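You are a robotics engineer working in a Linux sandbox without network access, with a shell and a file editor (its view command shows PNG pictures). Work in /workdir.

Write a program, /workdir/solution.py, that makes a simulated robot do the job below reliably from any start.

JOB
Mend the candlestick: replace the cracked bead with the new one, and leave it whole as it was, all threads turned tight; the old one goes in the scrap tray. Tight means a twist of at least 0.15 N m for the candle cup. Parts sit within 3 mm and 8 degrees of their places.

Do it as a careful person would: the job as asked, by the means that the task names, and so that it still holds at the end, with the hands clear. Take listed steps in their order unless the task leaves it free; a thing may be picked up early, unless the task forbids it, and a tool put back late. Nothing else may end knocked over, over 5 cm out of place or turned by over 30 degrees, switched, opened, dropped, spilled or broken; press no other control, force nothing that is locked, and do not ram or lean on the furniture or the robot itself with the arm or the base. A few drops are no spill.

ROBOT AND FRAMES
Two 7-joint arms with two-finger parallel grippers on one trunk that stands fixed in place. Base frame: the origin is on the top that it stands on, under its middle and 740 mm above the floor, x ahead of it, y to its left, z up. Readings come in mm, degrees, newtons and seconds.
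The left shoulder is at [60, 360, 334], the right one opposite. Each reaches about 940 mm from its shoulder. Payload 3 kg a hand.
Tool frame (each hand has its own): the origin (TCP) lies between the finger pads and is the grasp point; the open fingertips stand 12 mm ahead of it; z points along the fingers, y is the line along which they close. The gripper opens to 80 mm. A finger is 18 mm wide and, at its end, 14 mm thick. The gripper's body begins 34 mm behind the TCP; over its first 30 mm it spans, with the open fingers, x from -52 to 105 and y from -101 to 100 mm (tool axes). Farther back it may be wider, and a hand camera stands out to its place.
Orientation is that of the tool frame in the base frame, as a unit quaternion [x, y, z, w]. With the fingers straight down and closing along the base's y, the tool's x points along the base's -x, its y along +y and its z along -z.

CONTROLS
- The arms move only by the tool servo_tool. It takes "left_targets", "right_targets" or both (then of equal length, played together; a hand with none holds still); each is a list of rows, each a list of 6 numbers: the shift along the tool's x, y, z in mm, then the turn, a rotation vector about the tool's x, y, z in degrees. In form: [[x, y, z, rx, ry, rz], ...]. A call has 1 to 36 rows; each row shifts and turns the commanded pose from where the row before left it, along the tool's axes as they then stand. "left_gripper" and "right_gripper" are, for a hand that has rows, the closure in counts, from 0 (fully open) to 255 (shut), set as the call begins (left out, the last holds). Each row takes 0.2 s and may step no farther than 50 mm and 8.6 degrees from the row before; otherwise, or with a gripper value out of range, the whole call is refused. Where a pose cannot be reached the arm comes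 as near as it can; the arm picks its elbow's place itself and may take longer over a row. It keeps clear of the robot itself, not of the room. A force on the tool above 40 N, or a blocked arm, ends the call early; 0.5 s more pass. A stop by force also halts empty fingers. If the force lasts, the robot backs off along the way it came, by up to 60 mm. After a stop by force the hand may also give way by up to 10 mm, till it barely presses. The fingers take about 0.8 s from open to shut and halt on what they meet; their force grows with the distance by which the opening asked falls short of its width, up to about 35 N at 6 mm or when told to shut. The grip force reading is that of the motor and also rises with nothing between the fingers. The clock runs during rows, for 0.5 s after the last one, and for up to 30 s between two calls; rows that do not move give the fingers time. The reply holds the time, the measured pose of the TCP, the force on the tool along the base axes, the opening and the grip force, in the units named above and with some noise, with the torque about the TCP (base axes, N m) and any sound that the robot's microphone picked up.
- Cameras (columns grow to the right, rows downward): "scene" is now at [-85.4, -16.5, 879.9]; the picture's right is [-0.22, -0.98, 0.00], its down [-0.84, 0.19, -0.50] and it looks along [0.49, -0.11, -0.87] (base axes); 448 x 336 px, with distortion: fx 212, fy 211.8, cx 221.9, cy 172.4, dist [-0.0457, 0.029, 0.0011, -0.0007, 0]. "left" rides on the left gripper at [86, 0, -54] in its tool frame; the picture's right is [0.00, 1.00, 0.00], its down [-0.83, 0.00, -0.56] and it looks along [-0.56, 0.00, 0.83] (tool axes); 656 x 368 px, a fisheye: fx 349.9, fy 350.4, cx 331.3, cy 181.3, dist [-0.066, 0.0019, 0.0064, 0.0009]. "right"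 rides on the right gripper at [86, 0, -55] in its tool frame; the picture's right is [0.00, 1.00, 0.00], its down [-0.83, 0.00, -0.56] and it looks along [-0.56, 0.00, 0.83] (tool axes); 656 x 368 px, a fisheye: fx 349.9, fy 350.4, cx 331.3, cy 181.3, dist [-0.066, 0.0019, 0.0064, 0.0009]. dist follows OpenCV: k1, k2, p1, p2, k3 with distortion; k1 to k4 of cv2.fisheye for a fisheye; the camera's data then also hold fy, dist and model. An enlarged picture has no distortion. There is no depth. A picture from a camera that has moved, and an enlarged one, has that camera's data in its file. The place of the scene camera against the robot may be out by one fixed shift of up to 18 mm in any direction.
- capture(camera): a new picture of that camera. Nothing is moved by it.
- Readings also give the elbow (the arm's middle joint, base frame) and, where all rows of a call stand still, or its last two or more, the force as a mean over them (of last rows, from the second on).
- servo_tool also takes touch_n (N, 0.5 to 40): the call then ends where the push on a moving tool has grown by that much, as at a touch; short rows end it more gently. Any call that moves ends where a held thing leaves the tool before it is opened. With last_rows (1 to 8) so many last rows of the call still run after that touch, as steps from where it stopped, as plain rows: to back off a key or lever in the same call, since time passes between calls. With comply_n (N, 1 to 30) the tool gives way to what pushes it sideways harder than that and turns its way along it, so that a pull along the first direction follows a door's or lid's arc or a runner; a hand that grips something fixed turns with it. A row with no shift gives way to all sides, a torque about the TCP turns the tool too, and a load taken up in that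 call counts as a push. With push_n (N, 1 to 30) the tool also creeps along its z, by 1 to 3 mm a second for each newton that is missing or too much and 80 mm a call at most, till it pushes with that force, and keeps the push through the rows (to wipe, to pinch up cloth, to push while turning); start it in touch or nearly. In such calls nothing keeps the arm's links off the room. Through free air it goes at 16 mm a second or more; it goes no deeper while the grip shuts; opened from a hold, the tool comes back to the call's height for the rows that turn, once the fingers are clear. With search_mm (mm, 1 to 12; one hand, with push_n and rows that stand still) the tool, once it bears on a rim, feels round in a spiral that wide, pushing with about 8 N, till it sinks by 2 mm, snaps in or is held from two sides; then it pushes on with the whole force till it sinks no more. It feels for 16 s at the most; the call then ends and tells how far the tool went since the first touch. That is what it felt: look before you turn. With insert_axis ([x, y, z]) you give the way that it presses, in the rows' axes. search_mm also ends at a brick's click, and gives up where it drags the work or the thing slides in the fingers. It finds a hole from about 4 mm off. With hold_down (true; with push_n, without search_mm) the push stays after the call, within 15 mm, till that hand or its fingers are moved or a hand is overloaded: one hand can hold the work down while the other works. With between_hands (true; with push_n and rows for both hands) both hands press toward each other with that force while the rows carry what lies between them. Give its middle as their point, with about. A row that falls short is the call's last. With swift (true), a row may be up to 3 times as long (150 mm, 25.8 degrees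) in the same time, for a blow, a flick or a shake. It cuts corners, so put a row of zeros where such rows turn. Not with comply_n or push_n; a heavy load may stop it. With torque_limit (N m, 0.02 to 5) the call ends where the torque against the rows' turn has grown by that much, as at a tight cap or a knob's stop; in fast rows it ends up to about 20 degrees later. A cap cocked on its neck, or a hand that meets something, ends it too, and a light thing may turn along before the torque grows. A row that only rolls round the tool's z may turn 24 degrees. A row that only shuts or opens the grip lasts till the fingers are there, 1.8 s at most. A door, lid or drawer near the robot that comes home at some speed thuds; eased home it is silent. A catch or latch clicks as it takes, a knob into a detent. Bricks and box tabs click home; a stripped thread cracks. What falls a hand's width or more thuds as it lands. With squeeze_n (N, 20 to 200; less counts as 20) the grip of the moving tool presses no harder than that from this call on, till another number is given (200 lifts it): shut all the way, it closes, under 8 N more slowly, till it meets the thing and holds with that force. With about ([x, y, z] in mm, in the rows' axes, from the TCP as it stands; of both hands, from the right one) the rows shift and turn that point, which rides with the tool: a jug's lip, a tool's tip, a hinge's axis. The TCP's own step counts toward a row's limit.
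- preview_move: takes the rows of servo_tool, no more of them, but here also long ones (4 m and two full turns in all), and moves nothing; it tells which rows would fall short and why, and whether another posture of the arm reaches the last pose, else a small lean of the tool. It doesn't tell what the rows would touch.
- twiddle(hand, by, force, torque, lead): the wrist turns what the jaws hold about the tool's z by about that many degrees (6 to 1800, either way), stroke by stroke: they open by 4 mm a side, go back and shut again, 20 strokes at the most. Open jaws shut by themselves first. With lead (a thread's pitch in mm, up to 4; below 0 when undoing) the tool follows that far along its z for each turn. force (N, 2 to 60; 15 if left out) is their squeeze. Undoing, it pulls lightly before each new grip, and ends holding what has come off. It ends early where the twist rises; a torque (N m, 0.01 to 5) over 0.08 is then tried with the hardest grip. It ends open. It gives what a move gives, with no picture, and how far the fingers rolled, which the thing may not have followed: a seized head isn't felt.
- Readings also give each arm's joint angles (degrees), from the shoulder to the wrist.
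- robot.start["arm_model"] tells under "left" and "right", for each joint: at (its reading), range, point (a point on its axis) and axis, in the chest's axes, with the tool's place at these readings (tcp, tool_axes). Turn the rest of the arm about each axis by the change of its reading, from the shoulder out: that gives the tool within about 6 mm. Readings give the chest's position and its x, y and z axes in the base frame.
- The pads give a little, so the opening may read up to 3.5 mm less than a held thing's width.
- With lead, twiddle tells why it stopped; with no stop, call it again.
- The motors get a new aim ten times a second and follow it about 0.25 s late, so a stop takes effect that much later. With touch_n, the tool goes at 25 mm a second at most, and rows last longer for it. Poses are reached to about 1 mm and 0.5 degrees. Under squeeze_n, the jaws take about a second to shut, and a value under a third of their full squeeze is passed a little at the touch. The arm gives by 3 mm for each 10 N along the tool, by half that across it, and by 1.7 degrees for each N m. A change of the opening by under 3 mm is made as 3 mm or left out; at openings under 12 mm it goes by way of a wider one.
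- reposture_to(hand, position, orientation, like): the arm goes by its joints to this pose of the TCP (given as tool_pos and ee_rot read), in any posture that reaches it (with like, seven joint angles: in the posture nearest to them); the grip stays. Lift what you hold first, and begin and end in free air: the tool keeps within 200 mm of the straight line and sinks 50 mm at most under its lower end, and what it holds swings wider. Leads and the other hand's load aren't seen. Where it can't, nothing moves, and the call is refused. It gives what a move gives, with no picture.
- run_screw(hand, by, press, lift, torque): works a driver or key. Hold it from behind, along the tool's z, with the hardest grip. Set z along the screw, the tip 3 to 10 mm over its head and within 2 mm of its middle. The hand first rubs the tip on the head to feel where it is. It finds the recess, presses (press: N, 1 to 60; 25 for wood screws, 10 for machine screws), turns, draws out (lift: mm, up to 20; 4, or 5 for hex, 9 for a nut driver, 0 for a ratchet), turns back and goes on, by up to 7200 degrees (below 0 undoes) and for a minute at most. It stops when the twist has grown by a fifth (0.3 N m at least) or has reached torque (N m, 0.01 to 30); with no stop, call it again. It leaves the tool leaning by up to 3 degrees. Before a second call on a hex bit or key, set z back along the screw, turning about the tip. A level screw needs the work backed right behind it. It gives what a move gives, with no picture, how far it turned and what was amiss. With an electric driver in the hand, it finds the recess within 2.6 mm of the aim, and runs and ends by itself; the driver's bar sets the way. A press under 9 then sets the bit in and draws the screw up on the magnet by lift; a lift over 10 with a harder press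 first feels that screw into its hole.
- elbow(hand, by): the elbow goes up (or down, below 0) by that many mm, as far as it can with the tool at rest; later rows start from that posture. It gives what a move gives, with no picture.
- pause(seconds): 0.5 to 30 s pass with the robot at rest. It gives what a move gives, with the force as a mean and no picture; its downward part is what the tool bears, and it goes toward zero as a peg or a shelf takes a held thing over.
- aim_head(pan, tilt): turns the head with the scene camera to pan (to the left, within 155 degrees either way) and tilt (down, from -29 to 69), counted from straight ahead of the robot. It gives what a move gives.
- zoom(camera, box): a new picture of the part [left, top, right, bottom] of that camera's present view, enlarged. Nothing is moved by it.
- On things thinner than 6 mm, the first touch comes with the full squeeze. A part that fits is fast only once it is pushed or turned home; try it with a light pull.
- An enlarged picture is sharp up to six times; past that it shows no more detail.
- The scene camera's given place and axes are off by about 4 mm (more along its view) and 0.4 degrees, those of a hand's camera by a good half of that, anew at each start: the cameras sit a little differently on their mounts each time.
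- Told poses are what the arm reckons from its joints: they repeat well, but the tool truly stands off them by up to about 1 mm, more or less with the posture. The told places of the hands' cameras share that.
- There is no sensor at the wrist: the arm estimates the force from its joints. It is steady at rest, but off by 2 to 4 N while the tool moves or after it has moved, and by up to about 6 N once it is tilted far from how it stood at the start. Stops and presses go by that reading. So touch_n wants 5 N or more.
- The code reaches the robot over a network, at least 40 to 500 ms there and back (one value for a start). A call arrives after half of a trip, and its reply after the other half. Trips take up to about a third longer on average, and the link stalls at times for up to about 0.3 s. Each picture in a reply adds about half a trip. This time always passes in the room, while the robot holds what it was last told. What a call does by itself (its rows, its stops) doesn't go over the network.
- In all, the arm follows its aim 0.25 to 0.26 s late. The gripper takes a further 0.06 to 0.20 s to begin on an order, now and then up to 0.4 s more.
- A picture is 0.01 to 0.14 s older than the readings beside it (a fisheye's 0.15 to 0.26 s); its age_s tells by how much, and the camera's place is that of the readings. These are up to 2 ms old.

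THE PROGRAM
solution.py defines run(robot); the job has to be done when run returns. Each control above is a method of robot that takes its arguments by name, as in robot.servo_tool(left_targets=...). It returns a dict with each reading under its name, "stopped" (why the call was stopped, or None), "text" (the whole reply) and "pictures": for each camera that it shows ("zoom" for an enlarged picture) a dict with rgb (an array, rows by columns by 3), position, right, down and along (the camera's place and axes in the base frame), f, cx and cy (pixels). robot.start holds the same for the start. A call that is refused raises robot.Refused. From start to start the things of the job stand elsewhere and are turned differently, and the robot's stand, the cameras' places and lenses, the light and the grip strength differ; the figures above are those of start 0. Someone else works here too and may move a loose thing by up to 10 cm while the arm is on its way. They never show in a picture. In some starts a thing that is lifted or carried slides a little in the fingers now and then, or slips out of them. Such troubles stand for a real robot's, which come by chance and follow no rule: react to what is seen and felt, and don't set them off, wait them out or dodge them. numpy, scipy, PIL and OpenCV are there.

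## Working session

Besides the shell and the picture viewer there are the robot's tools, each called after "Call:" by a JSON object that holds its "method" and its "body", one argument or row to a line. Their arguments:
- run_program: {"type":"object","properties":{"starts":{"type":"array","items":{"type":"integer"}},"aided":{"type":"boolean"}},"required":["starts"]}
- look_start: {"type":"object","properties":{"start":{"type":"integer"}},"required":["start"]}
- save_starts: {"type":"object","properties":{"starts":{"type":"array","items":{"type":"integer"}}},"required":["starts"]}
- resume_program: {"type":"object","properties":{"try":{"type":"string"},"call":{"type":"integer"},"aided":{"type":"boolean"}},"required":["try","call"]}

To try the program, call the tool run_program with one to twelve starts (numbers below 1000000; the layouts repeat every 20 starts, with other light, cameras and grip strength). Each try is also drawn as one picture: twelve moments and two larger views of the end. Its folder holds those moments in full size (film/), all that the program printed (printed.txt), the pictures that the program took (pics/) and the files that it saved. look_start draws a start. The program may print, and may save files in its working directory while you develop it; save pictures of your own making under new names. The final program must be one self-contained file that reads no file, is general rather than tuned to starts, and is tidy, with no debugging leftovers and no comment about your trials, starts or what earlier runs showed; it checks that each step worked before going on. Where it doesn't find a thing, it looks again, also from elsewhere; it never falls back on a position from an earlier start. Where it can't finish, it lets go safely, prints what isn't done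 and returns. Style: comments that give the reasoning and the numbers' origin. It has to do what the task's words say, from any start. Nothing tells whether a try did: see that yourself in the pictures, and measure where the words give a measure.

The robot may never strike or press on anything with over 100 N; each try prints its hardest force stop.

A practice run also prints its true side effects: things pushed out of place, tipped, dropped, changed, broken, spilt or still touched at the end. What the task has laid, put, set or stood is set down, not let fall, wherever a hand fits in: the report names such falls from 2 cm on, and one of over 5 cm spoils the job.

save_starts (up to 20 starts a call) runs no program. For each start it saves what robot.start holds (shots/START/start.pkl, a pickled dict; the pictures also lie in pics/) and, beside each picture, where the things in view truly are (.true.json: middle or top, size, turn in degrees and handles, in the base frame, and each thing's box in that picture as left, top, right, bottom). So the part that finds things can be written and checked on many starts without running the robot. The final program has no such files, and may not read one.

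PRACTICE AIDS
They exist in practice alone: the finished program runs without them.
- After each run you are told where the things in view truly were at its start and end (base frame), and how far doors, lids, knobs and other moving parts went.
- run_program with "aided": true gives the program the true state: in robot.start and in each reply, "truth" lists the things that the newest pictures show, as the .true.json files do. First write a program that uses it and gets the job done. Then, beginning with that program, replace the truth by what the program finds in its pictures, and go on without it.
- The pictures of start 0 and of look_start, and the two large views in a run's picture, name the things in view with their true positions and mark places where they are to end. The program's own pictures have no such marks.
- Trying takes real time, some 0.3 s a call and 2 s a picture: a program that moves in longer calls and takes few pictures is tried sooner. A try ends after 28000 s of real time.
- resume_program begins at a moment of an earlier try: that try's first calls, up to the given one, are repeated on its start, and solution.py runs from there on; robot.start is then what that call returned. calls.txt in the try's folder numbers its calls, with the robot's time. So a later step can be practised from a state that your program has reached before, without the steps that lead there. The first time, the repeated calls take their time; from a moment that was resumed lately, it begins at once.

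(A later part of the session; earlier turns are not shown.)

```bash
cd /workdir && cat dev/p1_vision.py dev/p2_find.py
```

```text
"""Mends the candlestick with the left arm.

The cup is unscrewed, cup and yellow bead are set aside, the cracked bead is set into the
scrap tray, and the new bead, the yellow bead and the cup go back on the rod. Each step is
chosen from where the parts were last seen, so a part that slips or is moved is simply
looked for and fetched again. Units are mm, degrees, N and N m, in the robot's base frame.
"""
from collections import namedtuple
from contextlib import suppress

import cv2
import numpy as np
from scipy.optimize import least_squares, minimize
from scipy.spatial.transform import Rotation

UP = np.array([0.0, 0.0, 1.0])


def unit(v):
    v = np.asarray(v, float)
    return v / np.linalg.norm(v, axis=-1, keepdims=True)


def turn(rotvec_degrees):
    return Rotation.from_rotvec(rotvec_degrees, degrees=True).as_matrix()


def angle(a, b):
    return np.degrees(np.arccos(np.clip(unit(a) @ unit(b), -1, 1)))


def flat(offset):
    return np.linalg.norm(np.asarray(offset)[..., :2], axis=-1)


def frame_about(axis):
    """Some right-handed frame whose z is the given axis."""
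    x = unit(np.cross(axis, [0, 1, 0] if abs(axis[1]) < 0.9 else [1, 0, 0]))
    return np.column_stack([x, np.cross(axis, x), axis])


def oval(radius, pole, half_height):
    """Profile of an ellipsoid that is cut flat at both ends."""
    lat = np.linspace(-1, 1, 17) * np.arcsin(half_height / pole)
    return list(zip(radius * np.cos(lat), pole * np.sin(lat)))


class Part:
    """A turned part: its colour class, its profile as (radius, height) from below, the height
    of its middle on the whole candlestick, and how far beyond the TCP that lies in the grip."""

    def __init__(self, name, colour, profile, seat=0.0, ahead=0.0):
        self.name, self.colour, self.seat, self.ahead = name, colour, seat, ahead
        self.profile = np.array(profile, float)
        self.radius, self.half = self.profile.max(axis=0)

    def lift(self, axis):
        """How high the middle is over what the part rests on."""
        return np.max(self.profile @ [flat(axis), -axis[2]])

    def rings(self, centre, axis):
        phi = np.radians(np.arange(0, 360, 10))
        circle = np.stack([np.cos(phi), np.sin(phi), 0 * phi], 1)
        local = self.profile[:, :1, None] * circle + self.profile[:, 1:, None] * UP
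        return centre + local @ frame_about(axis).T

    def limb(self, eye):
        """Points and outward normals of the outline seen from eye, all in the part's frame."""
        corner = np.vstack([[0, self.profile[0, 1]], self.profile, [0, self.profile[-1, 1]]])
        side = np.diff(corner, axis=0)
        normal = unit(side[:, ::-1] * [1, -1])
        rho, bearing = np.hypot(eye[0], eye[1]) + 1e-6, np.arctan2(eye[1], eye[0])
        # A face is turned to the eye where slope * cos(phi) > level.
        slope = normal[:, 0] * rho
        level = (normal * corner[:-1]).sum(1) - normal[:, 1] * eye[2]
        points, normals = [], []

        def spun(rz, phi):
            return np.stack(np.broadcast_arrays(rz[..., 0] * np.cos(phi + bearing),
                                                rz[..., 0] * np.sin(phi + bearing), rz[..., 1]), -1)

        for i in range(1, len(side)):
            if abs(level[i]) < abs(slope[i]):  # the two straight flanks of a cone or cylinder
                count = int(np.linalg.norm(side[i])) + 1
                along = corner[i] + side[i] * (np.arange(count)[:, None] + 0.5) / count
                for phi in np.array([-1, 1]) * np.arccos(level[i] / slope[i]):
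                    points.append(spun(along, phi))
                    normals.append(np.tile(spun(normal[i], phi), (count, 1)))
            if side[i - 1, 0] * side[i, 1] > side[i - 1, 1] * side[i, 0]:  # arcs of a convex edge
                phi = np.linspace(-np.pi, np.pi, int(5 * corner[i, 0]) + 8, endpoint=False)
                before, after = (slope[k] * np.cos(phi) - level[k] for k in (i - 1, i))
                on = before * after < 0
                mix = np.abs(after[on, None]) * normal[i - 1] + np.abs(before[on, None]) * normal[i]
                points.append(spun(corner[i], phi[on]))
                normals.append(spun(unit(mix), phi[on]))
        return np.vstack(points), np.vstack(normals)


# Profiles as the outlines measure in the hand camera. Heights count from the middle of a
# part, those of the foot from the table. The fingertips stand 12 mm beyond the TCP: so gripped,
# they end 2 mm over the cup's flange and 3 mm over the table beside the yellow bead.
FOOT = Part("foot", "gold", [(42, 0), (42, 3.8), (14, 12), (11, 24)])
CRACKED = Part("cracked bead", "red", oval(18.8, 17.7, 16), 90.0, 6.0)
NEW = Part("new bead", "red", oval(18.8, 17.7, 16), 90.0, 6.0)
YELLOW = Part("yellow bead", "gold", [(7.5, -12), (16.9, -0.9), (16.9, 0.9), (7.5, 12)], 118.0, 3.0)
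CUP = Part("cup", "gold", [(11.6, -19), (11.6, -7), (20.9, -4), (20.9, -2), (13.2, -2), (13.2, 19)], 149.0, 12.0)
MOUTH = Part("cup's mouth", "dark", [(11, 18.9), (11, 19)])
TEAL_HEIGHT = 41.0  # the lowest bead, the only thing of its colour, marks the candlestick from afar
ROD_TOP = 139.0
TRAY = (130.0, 110.0, 22.0)  # length, width and height of either tray
TRAY_FLOOR = 4.0


def camera_axes(picture):
    return np.column_stack([picture[k] for k in ("right", "down", "along")])


class View:
    """A picture, its camera model and its colour maps."""

    def __init__(self, picture, wood=None, mount=np.zeros(6)):
        self.picture = picture
        self.remount(mount)
        self.rgb = cv2.GaussianBlur(picture["rgb"].astype(np.float32), (0, 0), 0.8)
        self.size = self.rgb.shape[:2]
        self.wood = self.table_colour() if wood is None else wood
        # Colours are taken against the table top, which removes the camera's cast; the
        # added 10 keeps the grain of dark pixels from reading as colour.
        log = np.log(self.rgb + 10) - np.log(self.wood + 10)
        self.warm, self.golden = log[..., 0] - log[..., 1], log[..., 1] - log[..., 2]
        self.masks = {"red": (self.warm > 0.4) & (self.golden < 0.25),
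                      "teal": self.warm < -0.5,
                      "gold": self.golden > 0.35,
                      "dark": self.rgb[..., 1] < 170}

    def remount(self, mount):
        """Corrects the told camera pose by a shift (mm) and a turn (degrees) in its own axes."""
        told = camera_axes(self.picture)
        self.eye = self.picture["position"] + told @ mount[:3]
        self.axes = told @ turn(mount[3:])

    def table_colour(self):
        x, y = np.meshgrid(np.arange(120, 420, 6), np.arange(-300, 300, 6))
        uv = self.project(np.stack([x, y, 0 * x], -1).reshape(-1, 3))
        u, v = uv[self.shows(uv)].astype(int).T
        return np.median(self.rgb[v, u], axis=0)

    def distort(self, local):
        pic = self.picture
        x, y, z = np.moveaxis(local, -1, 0)
        if pic.get("model") == "fisheye":
            r = np.hypot(x, y) + 1e-9
            t = np.minimum(np.arctan2(r, z), 1.6)
            scale = t * np.polyval([*pic["dist"][::-1], 1], t * t) / r
            x, y = x * scale, y * scale
        else:
            x, y = x / z, y / z
            if "dist" in pic:
                k1, k2, p1, p2, k3 = pic["dist"]
                r2 = x * x + y * y
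                scale = np.polyval([k3, k2, k1, 1], r2)
                x, y = (x * scale + 2 * p1 * x * y + p2 * (r2 + 2 * x * x),
                        y * scale + 2 * p2 * x * y + p1 * (r2 + 2 * y * y))
        return np.stack([pic["cx"] + pic["f"] * x, pic["cy"] + pic.get("fy", pic["f"]) * y], -1)

    def project(self, points):
        return self.distort((np.asarray(points, float) - self.eye) @ self.axes)

    def shows(self, uv, border=2):
        return ((uv >= border) & (uv < np.array(self.size[::-1]) - 1 - border)).all(-1)

    def on_level(self, uv, z):
        """Where the ray through a pixel meets the level z."""
        fit = least_squares(lambda xy: self.distort(np.array([*xy, 1.0])) - uv, [0.0, 0.0])
        ray = self.axes @ [*fit.x, 1.0]
        return self.eye + ray * (z - self.eye[2]) / min(ray[2], -1e-3)

    def sample(self, image, uv):
        uv = uv.astype(np.float32)
        return cv2.remap(image.astype(np.float32), uv[..., 0], uv[..., 1], cv2.INTER_LINEAR,
                         borderMode=cv2.BORDER_REPLICATE)

    def silhouette(self, part, centre, axis=UP):
        rings = np.round(16 * self.project(part.rings(centre, axis))).astype(np.int32)
        mask = np.zeros(self.size, np.uint8)
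        for low, high in zip(rings, rings[1:]):
            cv2.fillConvexPoly(mask, cv2.convexHull(np.vstack([low, high])), 1, shift=4)
        return mask > 0

    def edges(self, part, centre, axis, reach):
        """The edges of a part. Toward the lamp, the table and the rim of an upright cup glare
        alike, and what stands out instead is the cup's dark mouth."""
        shapes = (CUP, MOUTH) if part is CUP and axis[2] > 0.95 else (part,)
        return max((self.outline(shape, centre, axis, reach) for shape in shapes), key=lambda match: match[3])

    def outline(self, part, centre, axis, reach):
        """Looks up to reach mm across the expected outline for the edge of the part's colour.

        Returns the outline points that have such an edge (part's frame), the edge pixels,
        their normals and the share of the outline in view that they make up.
        """
        frame = frame_about(axis)
        local, outward = part.limb((self.eye - centre) @ frame)
        points = centre + local @ frame.T
        uv = self.project(points)
        normal = self.project(points + outward @ frame.T) - uv
        scale = np.median(np.linalg.norm(normal, axis=1))
        normal = unit(normal)
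        outer = self.sample(self.silhouette(part, centre, axis), (uv + 2.5 * normal)[None])[0] < 0.5
        keep = outer & self.shows(uv, 4)
        local, uv, normal = local[keep], uv[keep], normal[keep]
        if len(uv) == 0:
            return local, uv, normal, 0.0
        steps = np.arange(-int(2 * reach * scale) - 7, int(2 * reach * scale) + 8) / 2
        line = uv[:, None] + steps[:, None] * normal[:, None]
        # The edge is placed on a difference of channels, which is nil on wood in light and
        # shade alike and, being linear, falls fastest on the true outline despite blur.
        rgb = self.sample(self.rgb, line)
        level = rgb / self.wood @ {"red": (1, -1, 0), "gold": (0, 1, -1), "dark": (0, -1, 0)}[part.colour]
        member = self.sample(self.masks[part.colour], line) > 0.5
        if part.colour == "gold":  # brass may glare white, over 205 where the wood has 100 to 200
            background, peak = rgb[:, -1:, 1], rgb[..., 1].max(1, keepdims=True)
            glare = np.clip((rgb[..., 1] - background) / (peak - background + 1), 0, 1)
            glare *= peak > np.maximum(205, background + 20)
            level, member = level + (0.6 - level) * glare, member | (glare > 0.5)
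        fall = level[:, 3:-5] - level[:, 5:-3]
        steps = steps[4:-4]
        score = fall * (member[:, :-8] & ~member[:, 8:]) / (1 + (steps / steps[-1]) ** 2)
        best = np.clip(score.argmax(1), 2, len(steps) - 3)
        rows = np.arange(len(uv))
        found = score[rows, best] > 0.01
        near = best[:, None] + np.arange(-2, 3)
        weight = np.maximum(fall[rows[:, None], near], 1e-6) ** 3
        shift = (weight * steps[near]).sum(1) / weight.sum(1)
        return local[found], (uv + shift[:, None] * normal)[found], normal[found], found.mean()


def fit_outlines(scene, spread, reaches=(8, 4, 2, 1)):
    """Fits parameters, starting from nought, so that outlines lie on their edges.

    scene(x) lists (view, part, centre, axis); spread is how far each parameter may be off.
    Returns the parameters and, for each entry, the share of its outline that matched.
    """
    x = np.zeros(len(spread))
    for reach in reaches:
        matches = [view.edges(part, centre, axis, reach) for view, part, centre, axis in scene(x)]
        frames = [frame_about(axis) for *_, axis in scene(x)]

        def misses(x):
            out = []
            for (view, _, centre, axis), frame, (local, uv, normal, _) in zip(scene(x), frames, matches):
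                frame = turn(np.degrees(np.cross(frame[:, 2], axis))) @ frame
                out.append(((view.project(centre + local @ frame.T) - uv) * normal).sum(1))
            return out

        def cost(x):
            miss = np.concatenate(misses(x))
            # Cauchy's loss: cracks, highlights and things in front give stray edges.
            width = 0.6 * reach
            return np.append(np.sign(miss) * width * np.sqrt(np.log1p((miss / width) ** 2)), 2 * x / spread)

        x = least_squares(cost, x, x_scale=spread, max_nfev=15).x
    shares = []
    for (view, _, centre, _), match, miss in zip(scene(x), matches, misses(x)):
        # An edge matches within 1.2 pixels or, close up, within the 0.6 mm to which the profiles are true.
        slack = max(1.2, 0.6 * view.picture["f"] / np.linalg.norm(centre - view.eye))
        shares.append(match[3] * np.mean(np.abs(miss) < slack) if len(miss) else 0.0)
    return x, shares


def blobs(view, mask, z, least, most):
    """Patches of mask on the table whose size, at height z, is that of a disc of a radius
    between least and most. Returns (place, patch) for each, the largest first."""
    count, labels, stats, middles = cv2.connectedComponentsWithStats(mask.astype(np.uint8))
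    found = []
    for i in sorted(range(1, count), key=lambda i: -stats[i, cv2.CC_STAT_AREA])[:12]:
        place = view.on_level(middles[i], z)
        radius = np.sqrt(stats[i, cv2.CC_STAT_AREA] / np.pi) * np.linalg.norm(place - view.eye) / view.picture["f"]
        if least < radius < most and -50 < place[0] < 620 and -560 < place[1] < 480:
            found.append((place, labels == i))
    return found


def level_map(view, z, step, box=(60, 640, -560, 480)):
    """The picture redrawn as a map of the level z: the points, their pixels, which are in view."""
    x, y = np.meshgrid(np.arange(box[0], box[1], step), np.arange(box[2], box[3], step), indexing="ij")
    points = np.stack([x, y, 0 * x + z], -1).astype(float)
    uv = view.project(points)
    return points, uv, view.shows(uv)


def table_edge(view):
    """The x of the table's front edge: beyond it lies the floor, which is redder by about 0.1."""
    points, uv, _ = level_map(view, 0, 4, (340, 680, -300, 300))
    floor = np.median(view.sample(view.warm, uv), axis=1) > 0.045
    return points[np.argmin(np.cumsum(floor - 0.5)), 0, 0]


def find_tray(view, dark, near=None):
    """The dark (scrap) or white (spares) tray, as (middle, yaw), or None.

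    Both are greyer than the wood by 0.2 to 0.4, in light and shade alike. A rectangle of their
    size, with a band of table around it, is slid and turned over a map of the level of their
    rims. The dark tray has under 0.8 of that band's light, the white one over 1.1.
    """
    step, yaws = 4, range(0, 180, 6)
    points, uv, seen = level_map(view, 0.75 * TRAY[2], step)
    grey = np.clip(-(view.warm + view.golden) / 0.25, 0, 1) * (view.warm > -0.4)
    vote = (view.sample(grey, uv) - 0.5) * seen
    light = np.log(view.sample(view.rgb.mean(-1), uv) + 1)
    offsets = np.stack(np.meshgrid(*[np.arange(-100, 101, step)] * 2, 0, indexing="ij"), -1)[:, :, 0]
    gaps = np.array([tray_gap((0, yaw), offsets) for yaw in yaws])
    kernels = [np.float32(inside / inside.sum() - band / band.sum()) for inside, band in zip(gaps < 0, abs(gaps - 6) <= 6)]
    scores = np.array([cv2.filter2D(vote, -1, kernel, borderType=cv2.BORDER_CONSTANT) for kernel in kernels])
    score = scores.max(0)
    peaks = np.argwhere((score > 0.4) & (score == cv2.dilate(score, np.ones((31, 31)))))
    for at in sorted(map(tuple, peaks), key=lambda at: -score[at]):
        best = scores[:, at[0], at[1]].argmax()
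        if (cv2.filter2D(light, -1, kernels[best])[at] < np.log(0.87)) == dark and (near is None or flat(points[at] - near) < 170):
            # Seen aslant or cut off, length and width are easily taken for each other.
            tray, fall = max((fit_tray(view, grey, [*points[at][:2], yaws[best] + more]) for more in (0, 90)),
                             key=lambda fit: fit[1])
            if fall > 0.3:  # about 0.6 for a tray, 0.2 for the robot's own grey parts
                return tray
    return None


def fit_tray(view, grey, pose):
    """Refines a tray's (x, y, yaw) till grey falls fastest across its outline. That is the rim, except
    for a wall that is seen from outside, where it is the foot. Returns the tray and the mean fall."""
    normals = np.repeat([[1, 0, 0], [-1, 0, 0], [0, 1, 0], [0, -1, 0]], 15, axis=0)
    walls = (normals + np.cross(normals, UP) * np.tile(np.linspace(-0.8, 0.8, 15), 4)[:, None]) * TRAY / 2

    def loss(pose, reach):
        swing = turn(pose[2] * UP)
        points, outward = at_height(pose, 0) + walls @ swing.T, normals @ swing.T
        points[:, 2] = TRAY[2] * (((view.eye - points) * outward).sum(1) < 0)
        across = np.linspace(-reach, reach, 8)
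        uv = view.project(points + across[:, None, None] * outward)
        return np.sign(across) @ view.sample(grey, uv) @ view.shows(uv).all(0) / (4 * len(points))

    for reach in (16, 4):
        fit = minimize(loss, pose, (reach,), "Nelder-Mead",
                       options={"initial_simplex": pose + reach / 2 * np.eye(4, 3), "xatol": 0.1, "fatol": 0.001})
        pose = fit.x
    return (at_height(pose, 0), pose[2]), -fit.fun


def tray_gap(tray, points):
    """Level distance from a tray's rim, below nought inside."""
    local = np.abs((points - tray[0]) @ turn(tray[1] * UP))
    return np.maximum(local[..., 0] - TRAY[0] / 2, local[..., 1] - TRAY[1] / 2)


def find_bore(view, part, centre):
    """The way that a bead's bore faces: where a dark disc lies in a lighter ring on the bead.

    Returns the axis, on the camera's side, and the contrast (log of the ratio of light).
    """
    u, v = np.meshgrid(*[np.arange(-80, 81, 1.5)] * 2)
    swing = np.stack([u, v, 0 * u], -1)[np.hypot(u, v) <= 80]
    frames = frame_about(unit(view.eye - centre)) @ turn(swing)
    phi = np.radians(np.arange(0, 360, 30))
    rings = np.vstack([np.stack([r * np.cos(phi), r * np.sin(phi), 0 * phi + part.half], 1)
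                       for r in (1.5, 3.2, 5.2, 6.5)])
    uv = view.project(centre + np.einsum("nij,kj->nki", frames, rings))
    light = np.log(view.sample(view.rgb[..., 0], uv) + 10)
    own = view.sample(view.masks[part.colour], uv[:, 24:]).mean(1)
    contrast = (light[:, 24:].mean(1) - light[:, :24].mean(1)) * own * view.shows(uv).all(1)
    return frames[contrast.argmax(), :, 2], contrast.max()


def loose_parts(view, hidden):
    """What lies about in a view, outside the hidden pixels, as (the parts it may be, place, patch)."""
    found = []
    for colour in ("red", "gold"):
        mask = cv2.morphologyEx((view.masks[colour] & ~hidden).astype(np.uint8), cv2.MORPH_CLOSE, np.ones((3, 3)))
        for place, patch in blobs(view, mask, 17, 9, 27):
            if patch[[0, -1]].any() or patch[:, [0, -1]].any():  # cut off by the picture's border
                continue
            whole = np.zeros(view.size, np.uint8)
            cv2.drawContours(whole, cv2.findContours(patch.astype(np.uint8), cv2.RETR_EXTERNAL,
                                                     cv2.CHAIN_APPROX_SIMPLE)[0], -1, 1, cv2.FILLED)
            if colour == "gold":  # under the lamp, brass looks like yellow paint: only the shape tells
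                parts = (CUP, YELLOW)
            else:  # the cracks show bare wood on about a tenth of the bead
                cv2.fillConvexPoly(whole, cv2.convexHull(cv2.findNonZero(whole)), 1)
                inner = cv2.erode(whole, np.ones((5, 5))) > 0
                bare = (view.warm < 0.35) & (view.golden > -0.02) & inner
                parts = (CRACKED if bare.sum() > 0.025 * inner.sum() else NEW,)
            found.append((parts, place, whole > 0))
    return found


def measure(views, part, middle, axis, spread, lean=0.0, reaches=(10, 5, 2, 1)):
    """Refines a part's middle and axis. The columns of spread say which way and how far (mm) the
    middle may be off, lean (radians) the axis. Returns both and the share matched in the last view."""
    frame = frame_about(axis)

    def pose(x):
        return middle + spread @ x[:3], unit(frame @ [*(lean * x[3:]), 1])

    x, shares = fit_outlines(lambda x: [(view, part, *pose(x)) for view in views], np.ones(5), reaches)
    return *pose(x), shares[-1]


def rest_pose(part, sights, floor):
    """How a part lies on a level floor, from (view, patch) pairs: its middle, its axis and the
    share of its outline that bears this out."""
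    def middle_of(view, mask, z):
        return view.on_level(np.argwhere(mask).mean(0)[::-1], z)

    def laid(view, patch, axis):
        """The middle that lays the outline over the patch, and how well the two then overlap."""
        z = floor + part.lift(axis)
        middle = middle_of(view, patch, z)
        middle = 2 * middle - middle_of(view, view.silhouette(part, middle, axis), z)
        shape = view.silhouette(part, middle, axis)
        return middle, (shape & patch).sum() / (shape | patch).sum()

    def fitted(axis):
        lean = 0.15 if part.colour == "gold" and flat(axis) > 0.1 else 0.0
        middle, _ = laid(*sights[-1], axis)
        return measure([view for view, _ in sights], part, middle, axis, np.diag([10, 10, 0.3]), lean, (5, 2, 1))

    if part is CUP:  # it rests on its collar, on its mouth, or on its flange and either end
        axes = [UP, -UP] + [max((turn(way * UP) @ turn([0, tilt, 0]) @ UP for way in range(0, 360, 15)),
                                key=lambda axis: sum(laid(*sight, axis)[1] for sight in sights)) for tilt in (58, 110)]
    else:  # a bead's outline says little of its axis, its bore does
        axis, _ = max((find_bore(view, part, middle_of(view, patch, floor + part.half + 1)) for view, patch in sights),
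                      key=lambda bore: bore[1])
        axes = [UP if angle(axis, UP) < 18 else axis]  # a bead that leans by under 29 degrees rocks back onto its end
    # Where outlines fit alike, as from straight above, the part is taken to stand as it was set down.
    return max(map(fitted, axes), key=lambda pose: pose[2] + 0.05 * (pose[1][2] > 0.99))
```

```bash
cd /workdir && cat dev/p3_arm.py dev/p4_job.py
```

```text
STILL = [0.0] * 6
PALM = 34.0  # the gripper's body begins this far behind the TCP
GIVE = 0.35  # arm and pads give by this many mm for each newton along the tool


class Setback(Exception):
    """A step went wrong, but may be tried again."""


class Unfinished(Exception):
    """The job cannot be finished."""


def facing(yaw, tilt=0.0):
    """Fingers down and closing level; a tilt below nought lifts the camera's side."""
    return turn(yaw * UP) @ turn([0, -tilt, 0]) @ np.diag([-1.0, 1.0, -1.0])


def yaw_of(rotation):
    return np.degrees(np.arctan2(-rotation[0, 1], rotation[1, 1]))


def rotvec(rotation):
    return Rotation.from_matrix(rotation).as_rotvec(degrees=True)


def at_height(point, z):
    return np.append(point[:2], z)


def hand_points(opening):
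    """Points on the fingers, body, camera and wrist in the tool frame, for clearance checks. The
    fingertips' way inward counts too, or a tray's wall could be gripped along with a part."""
    def box(xs, ys, zs):
        return np.array([[x, y, z] for x in xs for y in ys for z in zs], float)

    tips, roots = np.linspace(12, opening / 2 + 14, 7), opening / 2 + np.array([14, 28])
    return np.vstack([box((-9, 0, 9), [*tips, *-tips], (12, -8)), box((-10, 10), [*roots, *-roots], (-22,)),
                      box((-32, 0, 32), np.linspace(-101, 101, 13), (-PALM, -65, -100)),
                      box((-52,), (-22, 0, 22), (-54, -95)), box((60, 85, 105), (-16, 16), (-38, -70)),
                      box((-50, 0, 50), (-50, 0, 50), (-110, -160))])


def roll_rows(degrees, pace=23.5):
    """Rows about the tool's own axis; above nought is clockwise from above."""
    count = int(abs(degrees) / pace) + 1
    return [[0, 0, 0, 0, 0, degrees / count]] * count


class Arm:
    """One arm: its readings and its moves."""

    def __init__(self, robot, side):
        self.robot, self.side = robot, side
        self.reading = dict(robot.start, stopped=None)
        self.shoulder = np.add(robot.start["chest position"], robot.start["arm_model"][side]["point"][0])

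    def call(self, name, **given):
        reply = getattr(self.robot, name)(**given)
        self.reading.update(reply)
        return reply

    def read(self, name):
        return np.array(self.reading[f"{self.side}_{name}"], float)

    @property
    def position(self):
        return self.read("tool_pos")

    @property
    def rotation(self):
        return Rotation.from_quat(self.read("ee_rot")).as_matrix()

    @property
    def width(self):
        return float(self.read("gripper_width"))

    def bearing(self, point):
        return np.degrees(np.arctan2(point[1] - self.shoulder[1], point[0] - self.shoulder[0]))

    def outward(self, point):
        return unit(at_height(point - self.shoulder, 0))

    def lean(self, point, rotation):
        """About how far a pose pushes the elbow back past the shoulder. The upper arm is 327 mm long,
        the forearm 393; the wrist is 207 behind the TCP and 88 off the tool's axis, toward the elbow."""
        elbow = (self.shoulder + 327 * UP - point) @ rotation
        return 393 - np.hypot(elbow[2] + 207, flat(elbow) - 88)

    def heading(self, point=None, rotation=None):
        """The tool's yaw against the line from the shoulder, now or at a pose. It is about the
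        last joint's angle, so it is wrapped opposite the middle of that joint's range."""
        if point is None:
            point, rotation = self.position, self.rotation
        return (yaw_of(rotation) - self.bearing(point) + 225) % 360 - 225

    def play(self, rows, opening=None, **options):
        """Runs rows, 36 to a call. Returns why they were cut short, or None."""
        if opening is not None:
            options[f"{self.side}_gripper"] = int(np.clip(round(255 * (1 - opening / 80)), 0, 255))
        rows = np.asarray(rows, float).tolist()
        for first in range(0, len(rows), 36):
            reply = self.call("servo_tool", **{f"{self.side}_targets": rows[first:first + 36]}, **options)
            if reply["stopped"]:
                return reply["stopped"]
        return None

    def rows_through(self, stops, pace, swing=8):
        """Rows along straight lines. Yaw and lean change apart, so that what is held stays
        upright and the last joint never has to pass its stop."""
        point, rotation, rows = self.position, self.rotation, []
        for goal, aim in stops:
            yaws = [self.bearing(p) + self.heading(p, r) for p, r in ((point, rotation), (goal, aim))]
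            lean = turn(-yaws[0] * UP) @ rotation
            change = rotvec(lean.T @ turn(-yaws[1] * UP) @ aim)
            degrees = np.hypot(yaws[1] - yaws[0], np.linalg.norm(change))
            count = int(max(np.linalg.norm(goal - point) / pace, degrees / swing)) + 1
            step = (goal - point) / count
            for share in np.arange(1, count + 1) / count:
                then = turn((yaws[0] + share * (yaws[1] - yaws[0])) * UP) @ lean @ turn(share * change)
                rows.append([*(step @ rotation), *rotvec(rotation.T @ then)])
                rotation = then
            point = goal
        return rows

    def can_reach(self, stops):
        rows = np.array(self.rows_through(stops, 90, 24)).tolist()
        return "fall short" not in self.robot.preview_move(**{f"{self.side}_targets": rows})["text"]

    def move(self, *stops, pace=40, **options):
        """Moves through (point, rotation) stops at pace mm a row. The still row at the end
        lets the arm, which follows 0.25 s late, come to rest before it is read."""
        return self.play(self.rows_through(stops, pace) + [STILL], **options)

    def settle(self, point, rotation):
        """Takes out the millimetre or so by which a move misses."""
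        for _ in range(3):
            if np.linalg.norm(point - self.position) < 0.45 and np.linalg.norm(rotvec(self.rotation.T @ rotation)) < 0.3:
                break
            self.move((point, rotation), pace=10)

    def roll_to(self, heading, **options):
        return self.play(roll_rows(self.heading() - heading) + [STILL], **options)

    def grip(self, opening):
        return self.play([STILL], opening=opening)

    def press_row(self, newtons):
        """The row that leans on what the tool touches by so much more, through the arm's give. Under the
        load the arm also sags outward by a fifth as much, which is made up for lest it drag the foot along."""
        shift = GIVE * newtons * (-self.outward(self.position) / 5 - UP)
        return np.append(shift @ self.rotation, [0, 0, 0])

    def press(self, newtons):
        return self.play([self.press_row(newtons)])

    def raise_elbow(self):
        """The elbow swings aside for a cramped pose and stays there, where it may meet the room."""
        if abs(((self.read("elbow") - self.shoulder) @ turn(self.bearing(self.position) * UP))[1]) > 90:
            self.call("elbow", hand=self.side, by=200)

    def creep(self):
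        """The first and third joints turn about nearly the same line and share a swing as 3 to 2.
        Returns by how many degrees they have crept against each other from there."""
        return self.read("joint angles") @ [-0.4, 0, 0.6, 0, 0, 0, 0]

    def reposture(self, point, rotation, angles):
        """Goes to a pose by the joints. That only ever makes room, so the job goes on if it is refused."""
        with suppress(self.robot.Refused):
            return self.call("reposture_to", hand=self.side, position=point.tolist(), like=list(angles),
                             orientation=Rotation.from_matrix(rotation).as_quat().tolist())["stopped"]

    def fold(self, angles):
        """Goes from the starting posture to the one with these joint angles."""
        model, chest = self.robot.start["arm_model"][self.side], self.robot.start["chest position"]
        point, rotation = self.position - chest, self.rotation
        for pivot, axis, now, then in reversed(list(zip(model["point"], model["axis"], model["at"], angles))):
            swing = turn(np.multiply(axis, then - now))
            point, rotation = pivot + swing @ (point - pivot), swing @ rotation
        self.reposture(point + chest, rotation, angles)


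TRAVEL = 195.0  # TCP height at which the fingers pass over the cup, and a held cup over the rod
LOOKOUT = (260.0, -34.0)  # TCP height and tilt at which the hand camera sees 350 by 850 mm straight below it
TILTS = (-45.0, 15.0)  # between these, neither the gripper's body nor its camera meets the table
HEADINGS = range(-165, 76, 15)  # within 44 degrees of the last joint's stops, the arm would swing its elbow aside
LEAN = 25.0  # the wall on the left may be 170 mm from the shoulder, and the elbow is 120 mm thick that way
OPEN = 48.0  # 3 mm a side clear of the cup's flange, and no wider, since there is little room in a tray

Held = namedtuple("Held", "part middle axis")  # middle and axis in the tool frame


class OutOfReach(Setback):
    """No way to hold the hand gets it to a place."""


def plumb_tilt(axis):
    """The tilt of the hand that stands an axis of the tool frame most nearly upright."""
    return -np.degrees(np.arctan2(axis[0], -axis[2]))


def hang(rotation):
    """How far the hand's lowest point is below the TCP."""
    return -min(hand_points(OPEN) @ rotation[2])


class Bench:
    """What is known of the table, with the ways to look at it and to move over it."""

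    def __init__(self, robot):
        self.robot, self.arm = robot, Arm(robot, "left")
        self.edge = self.stick = self.scrap = self.spares = None
        self.stack = [CRACKED, YELLOW, CUP]  # the parts on the rod that have to do with the job
        self.loose = {}  # where each part that lies about was last seen
        self.held = None
        self.wood = None
        self.mount = np.zeros(6)  # how the hand camera is off its told pose
        self.off_centre = 0.0  # where along the tool's y the pads meet
        self.shunned = []  # headings with which the present step has failed
        picture = robot.start["pictures"]["left"]
        axes = camera_axes(picture)
        self.tool_in_camera = ((self.arm.position - picture["position"]) @ axes, axes.T @ self.arm.rotation)

    # Moving

    def checked(self, stopped):
        """After a move: is the part still in the fingers, and did the hand run free?"""
        if self.held and not self.gripping():
            raise Setback(f"the {self.held.part.name} slipped from the fingers")
        if stopped:
            raise Setback(stopped)

    def gripping(self):
        """The parts are 23 to 42 mm across wherever they are gripped, the rod is 6."""
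        return 15 < self.arm.width < 46 and "left the tool" not in (self.arm.reading["stopped"] or "")

    def route(self, point, rotation):
        """The stops on the way to a pose: up, over everything and down, unless it is next door."""
        here, now = self.arm.position, self.arm.rotation
        stops = [(point, rotation)]
        if flat(point - here) > 12 or np.linalg.norm(rotvec(now.T @ rotation)) > 10:
            if point[2] < TRAVEL - 3:
                stops.insert(0, (at_height(point, TRAVEL), rotation))
            if here[2] < TRAVEL - 3:
                stops.insert(0, (at_height(here, TRAVEL), now))
        return stops

    def unwind(self):
        """Stroke by stroke the arm's posture creeps, till a move toward the shoulder would swing the elbow
        out to the wall. Going by the joints undoes that; the hand may sink by 50 mm meanwhile."""
        high = at_height(self.arm.position, TRAVEL + 50)
        if abs(self.arm.creep()) > 25 and self.arm.lean(high, self.arm.rotation) < 1.5 * LEAN:
            self.rise(high[2], 20)
            log("unwind", self.arm.position, self.arm.creep(), self.arm.read("joint angles"))
            angles = self.arm.read("joint angles") + self.arm.creep() * np.array([1, 0, -1, 0, 0, 0, 0])
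            self.checked(self.arm.reposture(self.arm.position, self.arm.rotation, angles))
            log("unwound", self.arm.position, self.arm.creep(), self.arm.read("joint angles"))

    def travel(self, point, rotation, **options):
        self.unwind()
        self.checked(self.arm.move(*self.route(point, rotation), pace=28 if self.held else 40, **options))
        if np.linalg.norm(point - self.arm.position) > 6:
            raise Setback("the arm fell short")

    def reach(self, point, rotation):
        """The last of the way down round a part: slowly, and no further if a finger lands on something."""
        self.checked(self.arm.move((point, rotation), pace=5, touch_n=10))

    def rise(self, height=TRAVEL, pace=30):
        if self.arm.position[2] < height - 3:
            self.checked(self.arm.move((at_height(self.arm.position, height), self.arm.rotation), pace=pace))

    def clearance(self, point, rotation, but):
        """The least gap between the open hand and what stands on the table."""
        points = point + hand_points(OPEN) @ rotation.T
        posts = [(place, 22, 42) for part, place in self.loose.items() if part is not but]  # place, radius, top
        if but is not FOOT and self.stick is not None:
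            posts += [(self.stick, 22, 175), (self.stick, 42, 12)]
        gaps = [np.maximum(flat(points - place) - radius, points[:, 2] - top) for place, radius, top in posts]
        gaps += [np.maximum(np.abs(tray_gap(tray, points) + 2) - 3, points[:, 2] - TRAY[2])
                 for tray in (self.scrap, self.spares) if tray]
        return np.min(gaps, initial=np.inf)

    def plan(self, middle, ahead=0.0, tilts=(0,), but=None, cost=lambda rotation: 0):
        """The tool's rotation for having middle ahead of the TCP. Room for the elbow and the hand counts
        most, up to 12 mm, then the caller's cost and the order of the tilts, then an easy posture."""
        options = []
        for rank, tilt in enumerate(tilts):
            for heading in HEADINGS:
                rotation = facing(self.arm.bearing(middle) + heading, tilt)
                point = middle - ahead * rotation[:, 2]
                gap = self.clearance(point, rotation, but)
                lean = self.arm.lean(at_height(point, max(point[2], TRAVEL)), rotation)
                score = 4 * min(gap, 12) - 300 * (gap < 1) - 0.5 * max(lean, 0) - 200 * (lean > LEAN) - cost(rotation) - 5 * rank
                # The wrist, 214 mm behind the TCP, can be 260 to 800 mm from its shoulder; near either end it is awkward.
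                awkward = abs(flat(point - 214 * rotation[:, 2] - self.arm.shoulder) - 530) - 180
                score -= 0.2 * max(awkward, 0) + 0.04 * abs(heading - self.arm.heading())
                score -= sum(8 * (abs(heading - h) < 40) for h in self.shunned)
                if awkward < 90 and lean < 2 * LEAN:
                    options.append((score, point, rotation))
        for score, point, rotation in sorted(options, key=lambda option: -option[0]):
            # A closer look will still shift the place, so the arm must reach a little round it too.
            around = [(point + [x, y, 0], rotation) for x, y in ((10, 10), (10, -10), (-10, -10), (-10, 10))]
            if self.arm.can_reach(self.route(point, rotation) + around):
                log("plan", middle, score, self.arm.heading(middle, rotation), plumb_tilt(UP @ rotation), self.arm.read("joint angles"))
                return rotation
        raise OutOfReach("a place is out of the arm's reach")

    def tcp_for(self, middle, rotation, ahead):
        """Where to grip a part. Fingertips that shut while they bear on the table would jam."""
        point = middle - rotation @ [0, self.off_centre, ahead]
        return at_height(point, max(point[2], self.floor(middle) + 2.5 + hang(rotation)))

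    def free_spot(self):
        """A place on the table to set a part down, with room for the hand and in easy reach."""
        x, y = np.meshgrid(np.arange(150, self.edge - 60, 10), np.arange(-300, 280, 10))
        spots = np.stack([x, y, 0 * x], -1).reshape(-1, 3).astype(float)
        reach = flat(spots - self.arm.shoulder)
        # The hand is 100 mm wide to either side; the mast and the other shoulder are 60 and 150 in radius.
        room = [flat(spots - self.stick) - 135, reach - 385, 680 - reach, flat(spots) - 200,
                flat(spots - self.arm.shoulder * [1, -1, 1]) - 280, self.edge - 110 - spots[:, 0]]
        room += [tray_gap(tray, spots) - 55 for tray in (self.scrap, self.spares) if tray]
        room += [flat(spots - place) - 95 for place in self.loose.values()]
        score = np.minimum(room, 0).sum(0) - 0.03 * flat(spots - self.stick) + 0.04 * np.minimum(self.edge - spots[:, 0], 200)
        return spots[score.argmax()]

    # Looking

    def look(self):
        view = View(self.arm.call("capture", camera="left")["pictures"]["left"], self.wood, self.mount)
        self.wood = view.wood
        return view

    def survey(self):
        """A first, rough plan of the table from the head; what it misses the hand looks for later."""
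        whole = View(self.arm.call("capture", camera="scene")["pictures"]["scene"])
        self.edge = table_edge(whole)
        uv = whole.project([[x, y, 0] for x in (60, 560) for y in (-520, 400)])
        box = np.clip([*uv.min(0), *uv.max(0)], 0, np.tile(whole.size[::-1], 2))
        # Enlarged, since a bead is only eight pixels wide in the plain picture.
        view = View(self.arm.call("zoom", camera="scene", box=box.round().tolist())["pictures"]["zoom"], whole.wood)
        self.scrap, self.spares = find_tray(view, True), find_tray(view, False)
        for place, _ in blobs(view, view.masks["teal"], TEAL_HEIGHT, 6, 25)[:1]:
            self.stick = at_height(place, 0)
            for bead, _ in blobs(view, view.masks["red"], 20, 12, 26):
                if flat(bead - self.stick) > 60:
                    self.loose.setdefault(NEW, bead)
        log("survey", self.edge, self.stick, self.scrap, self.spares, self.loose.get(NEW))

    def search(self, what, near, detect, yaw=None):
        """Looks till detect(view) finds something: over the place where it was last seen, then from
        higher up, then all over the table, each time both ways round. Returns the view and the find."""
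        places = np.array([(200, -60, 0), (400, -200, 0), (400, 150, 0)], float)
        posts = [(place, *LOOKOUT, way) for way in (0, 90) for place in places]
        if near is not None:
            posts = [(near, *LOOKOUT, yaw), (near, *LOOKOUT, self.arm.bearing(near))] + posts
            if near is self.stick or self.arm.lean(at_height(near, TRAVEL), facing(0)) < LEAN:
                posts.insert(0, (near, TRAVEL, 0, yaw))
        for place, height, tilt, way in posts:
            def askew(rotation):
                return 0 if way is None else 30 * abs(np.sin(np.radians(yaw_of(rotation) - way)))

            # Near the shoulder the lookout stays 330 mm away from it, to keep the elbow off the wall.
            point = at_height(place, height) + self.arm.outward(place) * max(330 - flat(place - self.arm.shoulder), 0)
            try:
                rotation = self.plan(point, tilts=(tilt,), cost=askew)
            except OutOfReach:
                continue
            self.travel(point, rotation)
            self.arm.raise_elbow()
            view = self.look()
            found = detect(view)
            if found:
                return view, found
            log("not seen", what, point)
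        raise Unfinished(f"the {what} was not found")

    def see_stick(self, view):
        """Measures where the foot stands; returns whether it was seen."""
        guesses = [] if self.stick is None else [(self.stick, (4, 2, 1))]
        guesses += [(at_height(place, 0), (20, 10, 4, 2, 1))
                    for place, _ in blobs(view, view.masks["teal"], TEAL_HEIGHT, 6, 28)]
        for guess, reaches in guesses:
            if view.shows(view.project(guess), 25):
                place, _, share = measure([view], FOOT, guess, UP, np.diag([30, 30, 0]), reaches=reaches)
                if share > 0.4:
                    self.stick = place
                    return True
        return False

    def watch_stick(self):
        """A view that bears out that the candlestick stands about where it stood."""
        view, before = self.look(), self.stick
        if not self.see_stick(view) or flat(self.stick - before) > 12:
            raise Setback("the candlestick is not where it stood")
        return view

    def hover(self):
        """Brings the hand over the candlestick, wherever that now stands. Returns the view from there."""
        for _ in range(4):
            view, _ = self.search("candlestick", self.stick, self.see_stick)
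            if np.linalg.norm(at_height(self.stick, TRAVEL) - self.arm.position) < 10:
                return view
        raise Setback("the hand does not get over the candlestick")

    def on_rod(self, view, part, height):
        """The height of a part's middle on the rod, or None if it isn't within 5 mm of the given one."""
        play = 0.15 if part is CUP else 0.6  # a bead's bore is 2 mm wider than the rod
        middle, _, share = measure([view], part, at_height(self.stick, height), UP, np.diag([play, play, 3]), reaches=(5, 2, 1))
        log("on_rod", part.name, middle - self.stick, share)
        return middle[2] if share > 0.35 else None

    def check_rod(self, part, height):
        """The same from over the candlestick. Before a part counts as gone, it is looked for the other way round."""
        found = self.on_rod(self.hover(), part, height)
        if found is None:
            self.checked(self.arm.roll_to(self.arm.heading() + (135 if self.arm.heading() < -45 else -135)))
            found = self.on_rod(self.watch_stick(), part, height)
        return found

    def see_held(self, view):
        """Measures anew how the held part sits in the fingers."""
        part, middle, axis = self.held
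        axes = camera_axes(view.picture)
        point, rotation = view.picture["position"] + axes @ self.tool_in_camera[0], axes @ self.tool_in_camera[1]
        guess = ([view], part, point + rotation @ middle, rotation @ axis)
        # From one view, the distance shows only in the size, and shade makes that seem smaller. So
        # the part is taken to sit as it was gripped, unless a pose within the pads' 9 mm fits clearly better.
        firm = measure(*guess, rotation @ np.diag([0.05, 1, 2]), reaches=(1.5, 1))
        slid = measure(*guess, rotation @ np.diag([6, 1, 6]), 0.15 if part.colour == "gold" else 0.0)
        middle, axis, share = slid if slid[2] > firm[2] + 0.1 and np.linalg.norm(slid[0] - firm[0]) < 9 else firm
        log("held", part.name, *[[(m - point) @ rotation, np.degrees((a @ rotation)[:2]), s] for m, a, s in (firm, slid)])
        if share < 0.3:
            raise Setback(f"the {part.name} is not to be seen in the fingers")
        self.held = Held(part, (middle - point) @ rotation, axis @ rotation)
        if part is CUP and self.sits_well(*self.held):
            self.off_centre = self.held.middle[1]

    def sits_well(self, part, middle, axis):
        """Whether a part so held can go on the rod. The cup turns about the tool's axis, so it must
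        not lean; for a bead the hand can."""
        return np.linalg.norm(middle - [0, 0, part.ahead]) < 7 and angle(axis, -UP) < (4 if part is CUP else 20)

    def tray_under(self, place):
        return next((tray for tray in (self.scrap, self.spares) if tray and tray_gap(tray, place) < 0), None)

    def floor(self, place):
        return TRAY_FLOOR if self.tray_under(place) else 0.0

    def sight(self, view, part):
        """A loose part's patch in a view and its pose from that alone, or None."""
        self.see_stick(view)
        hidden = np.any([view.silhouette(piece, at_height(self.stick, piece.seat)) for piece in (FOOT, *self.stack)], axis=0)
        found = loose_parts(view, cv2.dilate(np.uint8(hidden), np.ones((7, 7))) > 0)
        for parts, place, patch in sorted(found, key=lambda find: flat(find[1] - self.arm.position)):
            if part not in parts or place[0] > self.edge + 20:
                continue
            # A tray that the part is in or beside may have been moved as well.
            if not self.scrap or tray_gap(self.scrap, place) < 70:
                self.scrap = find_tray(view, True, place) or self.scrap
            if not self.spares or tray_gap(self.spares, place) < 70:
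                self.spares = find_tray(view, False, place) or self.spares
            log("trays", self.scrap, self.spares)
            poses = {rival: rest_pose(rival, [(view, patch)], self.floor(place)) for rival in parts if rival not in self.stack}
            log("sight", part.name, *poses[part], [pose[2] for pose in poses.values()])
            if poses[part][2] >= max(0.45, *(pose[2] for pose in poses.values())):
                return patch, poses[part]
        return None

    def locate(self, part):
        """Finds a loose part. Returns its middle, its axis and the last view of it."""
        def find(yaw=None):
            view, (patch, pose) = self.search(part.name, self.loose.get(part), lambda view: self.sight(view, part), yaw)
            self.loose[part] = pose[0]
            return (view, patch), pose

        sight, pose = find()
        if pose[1][2] < 0.99 or flat(pose[0] - self.arm.position) > 100:
            # One view leaves open whether a part leans toward the camera or away: look from the side too.
            first, (sight, pose) = sight, find(yaw_of(self.arm.rotation) + 90)
            both = rest_pose(part, [first, sight], self.floor(pose[0]))
            log("both", both)
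            if both[2] > pose[2] - 0.1:  # else it has moved in between
                pose = both
        return pose[0], pose[1], sight[0]
```

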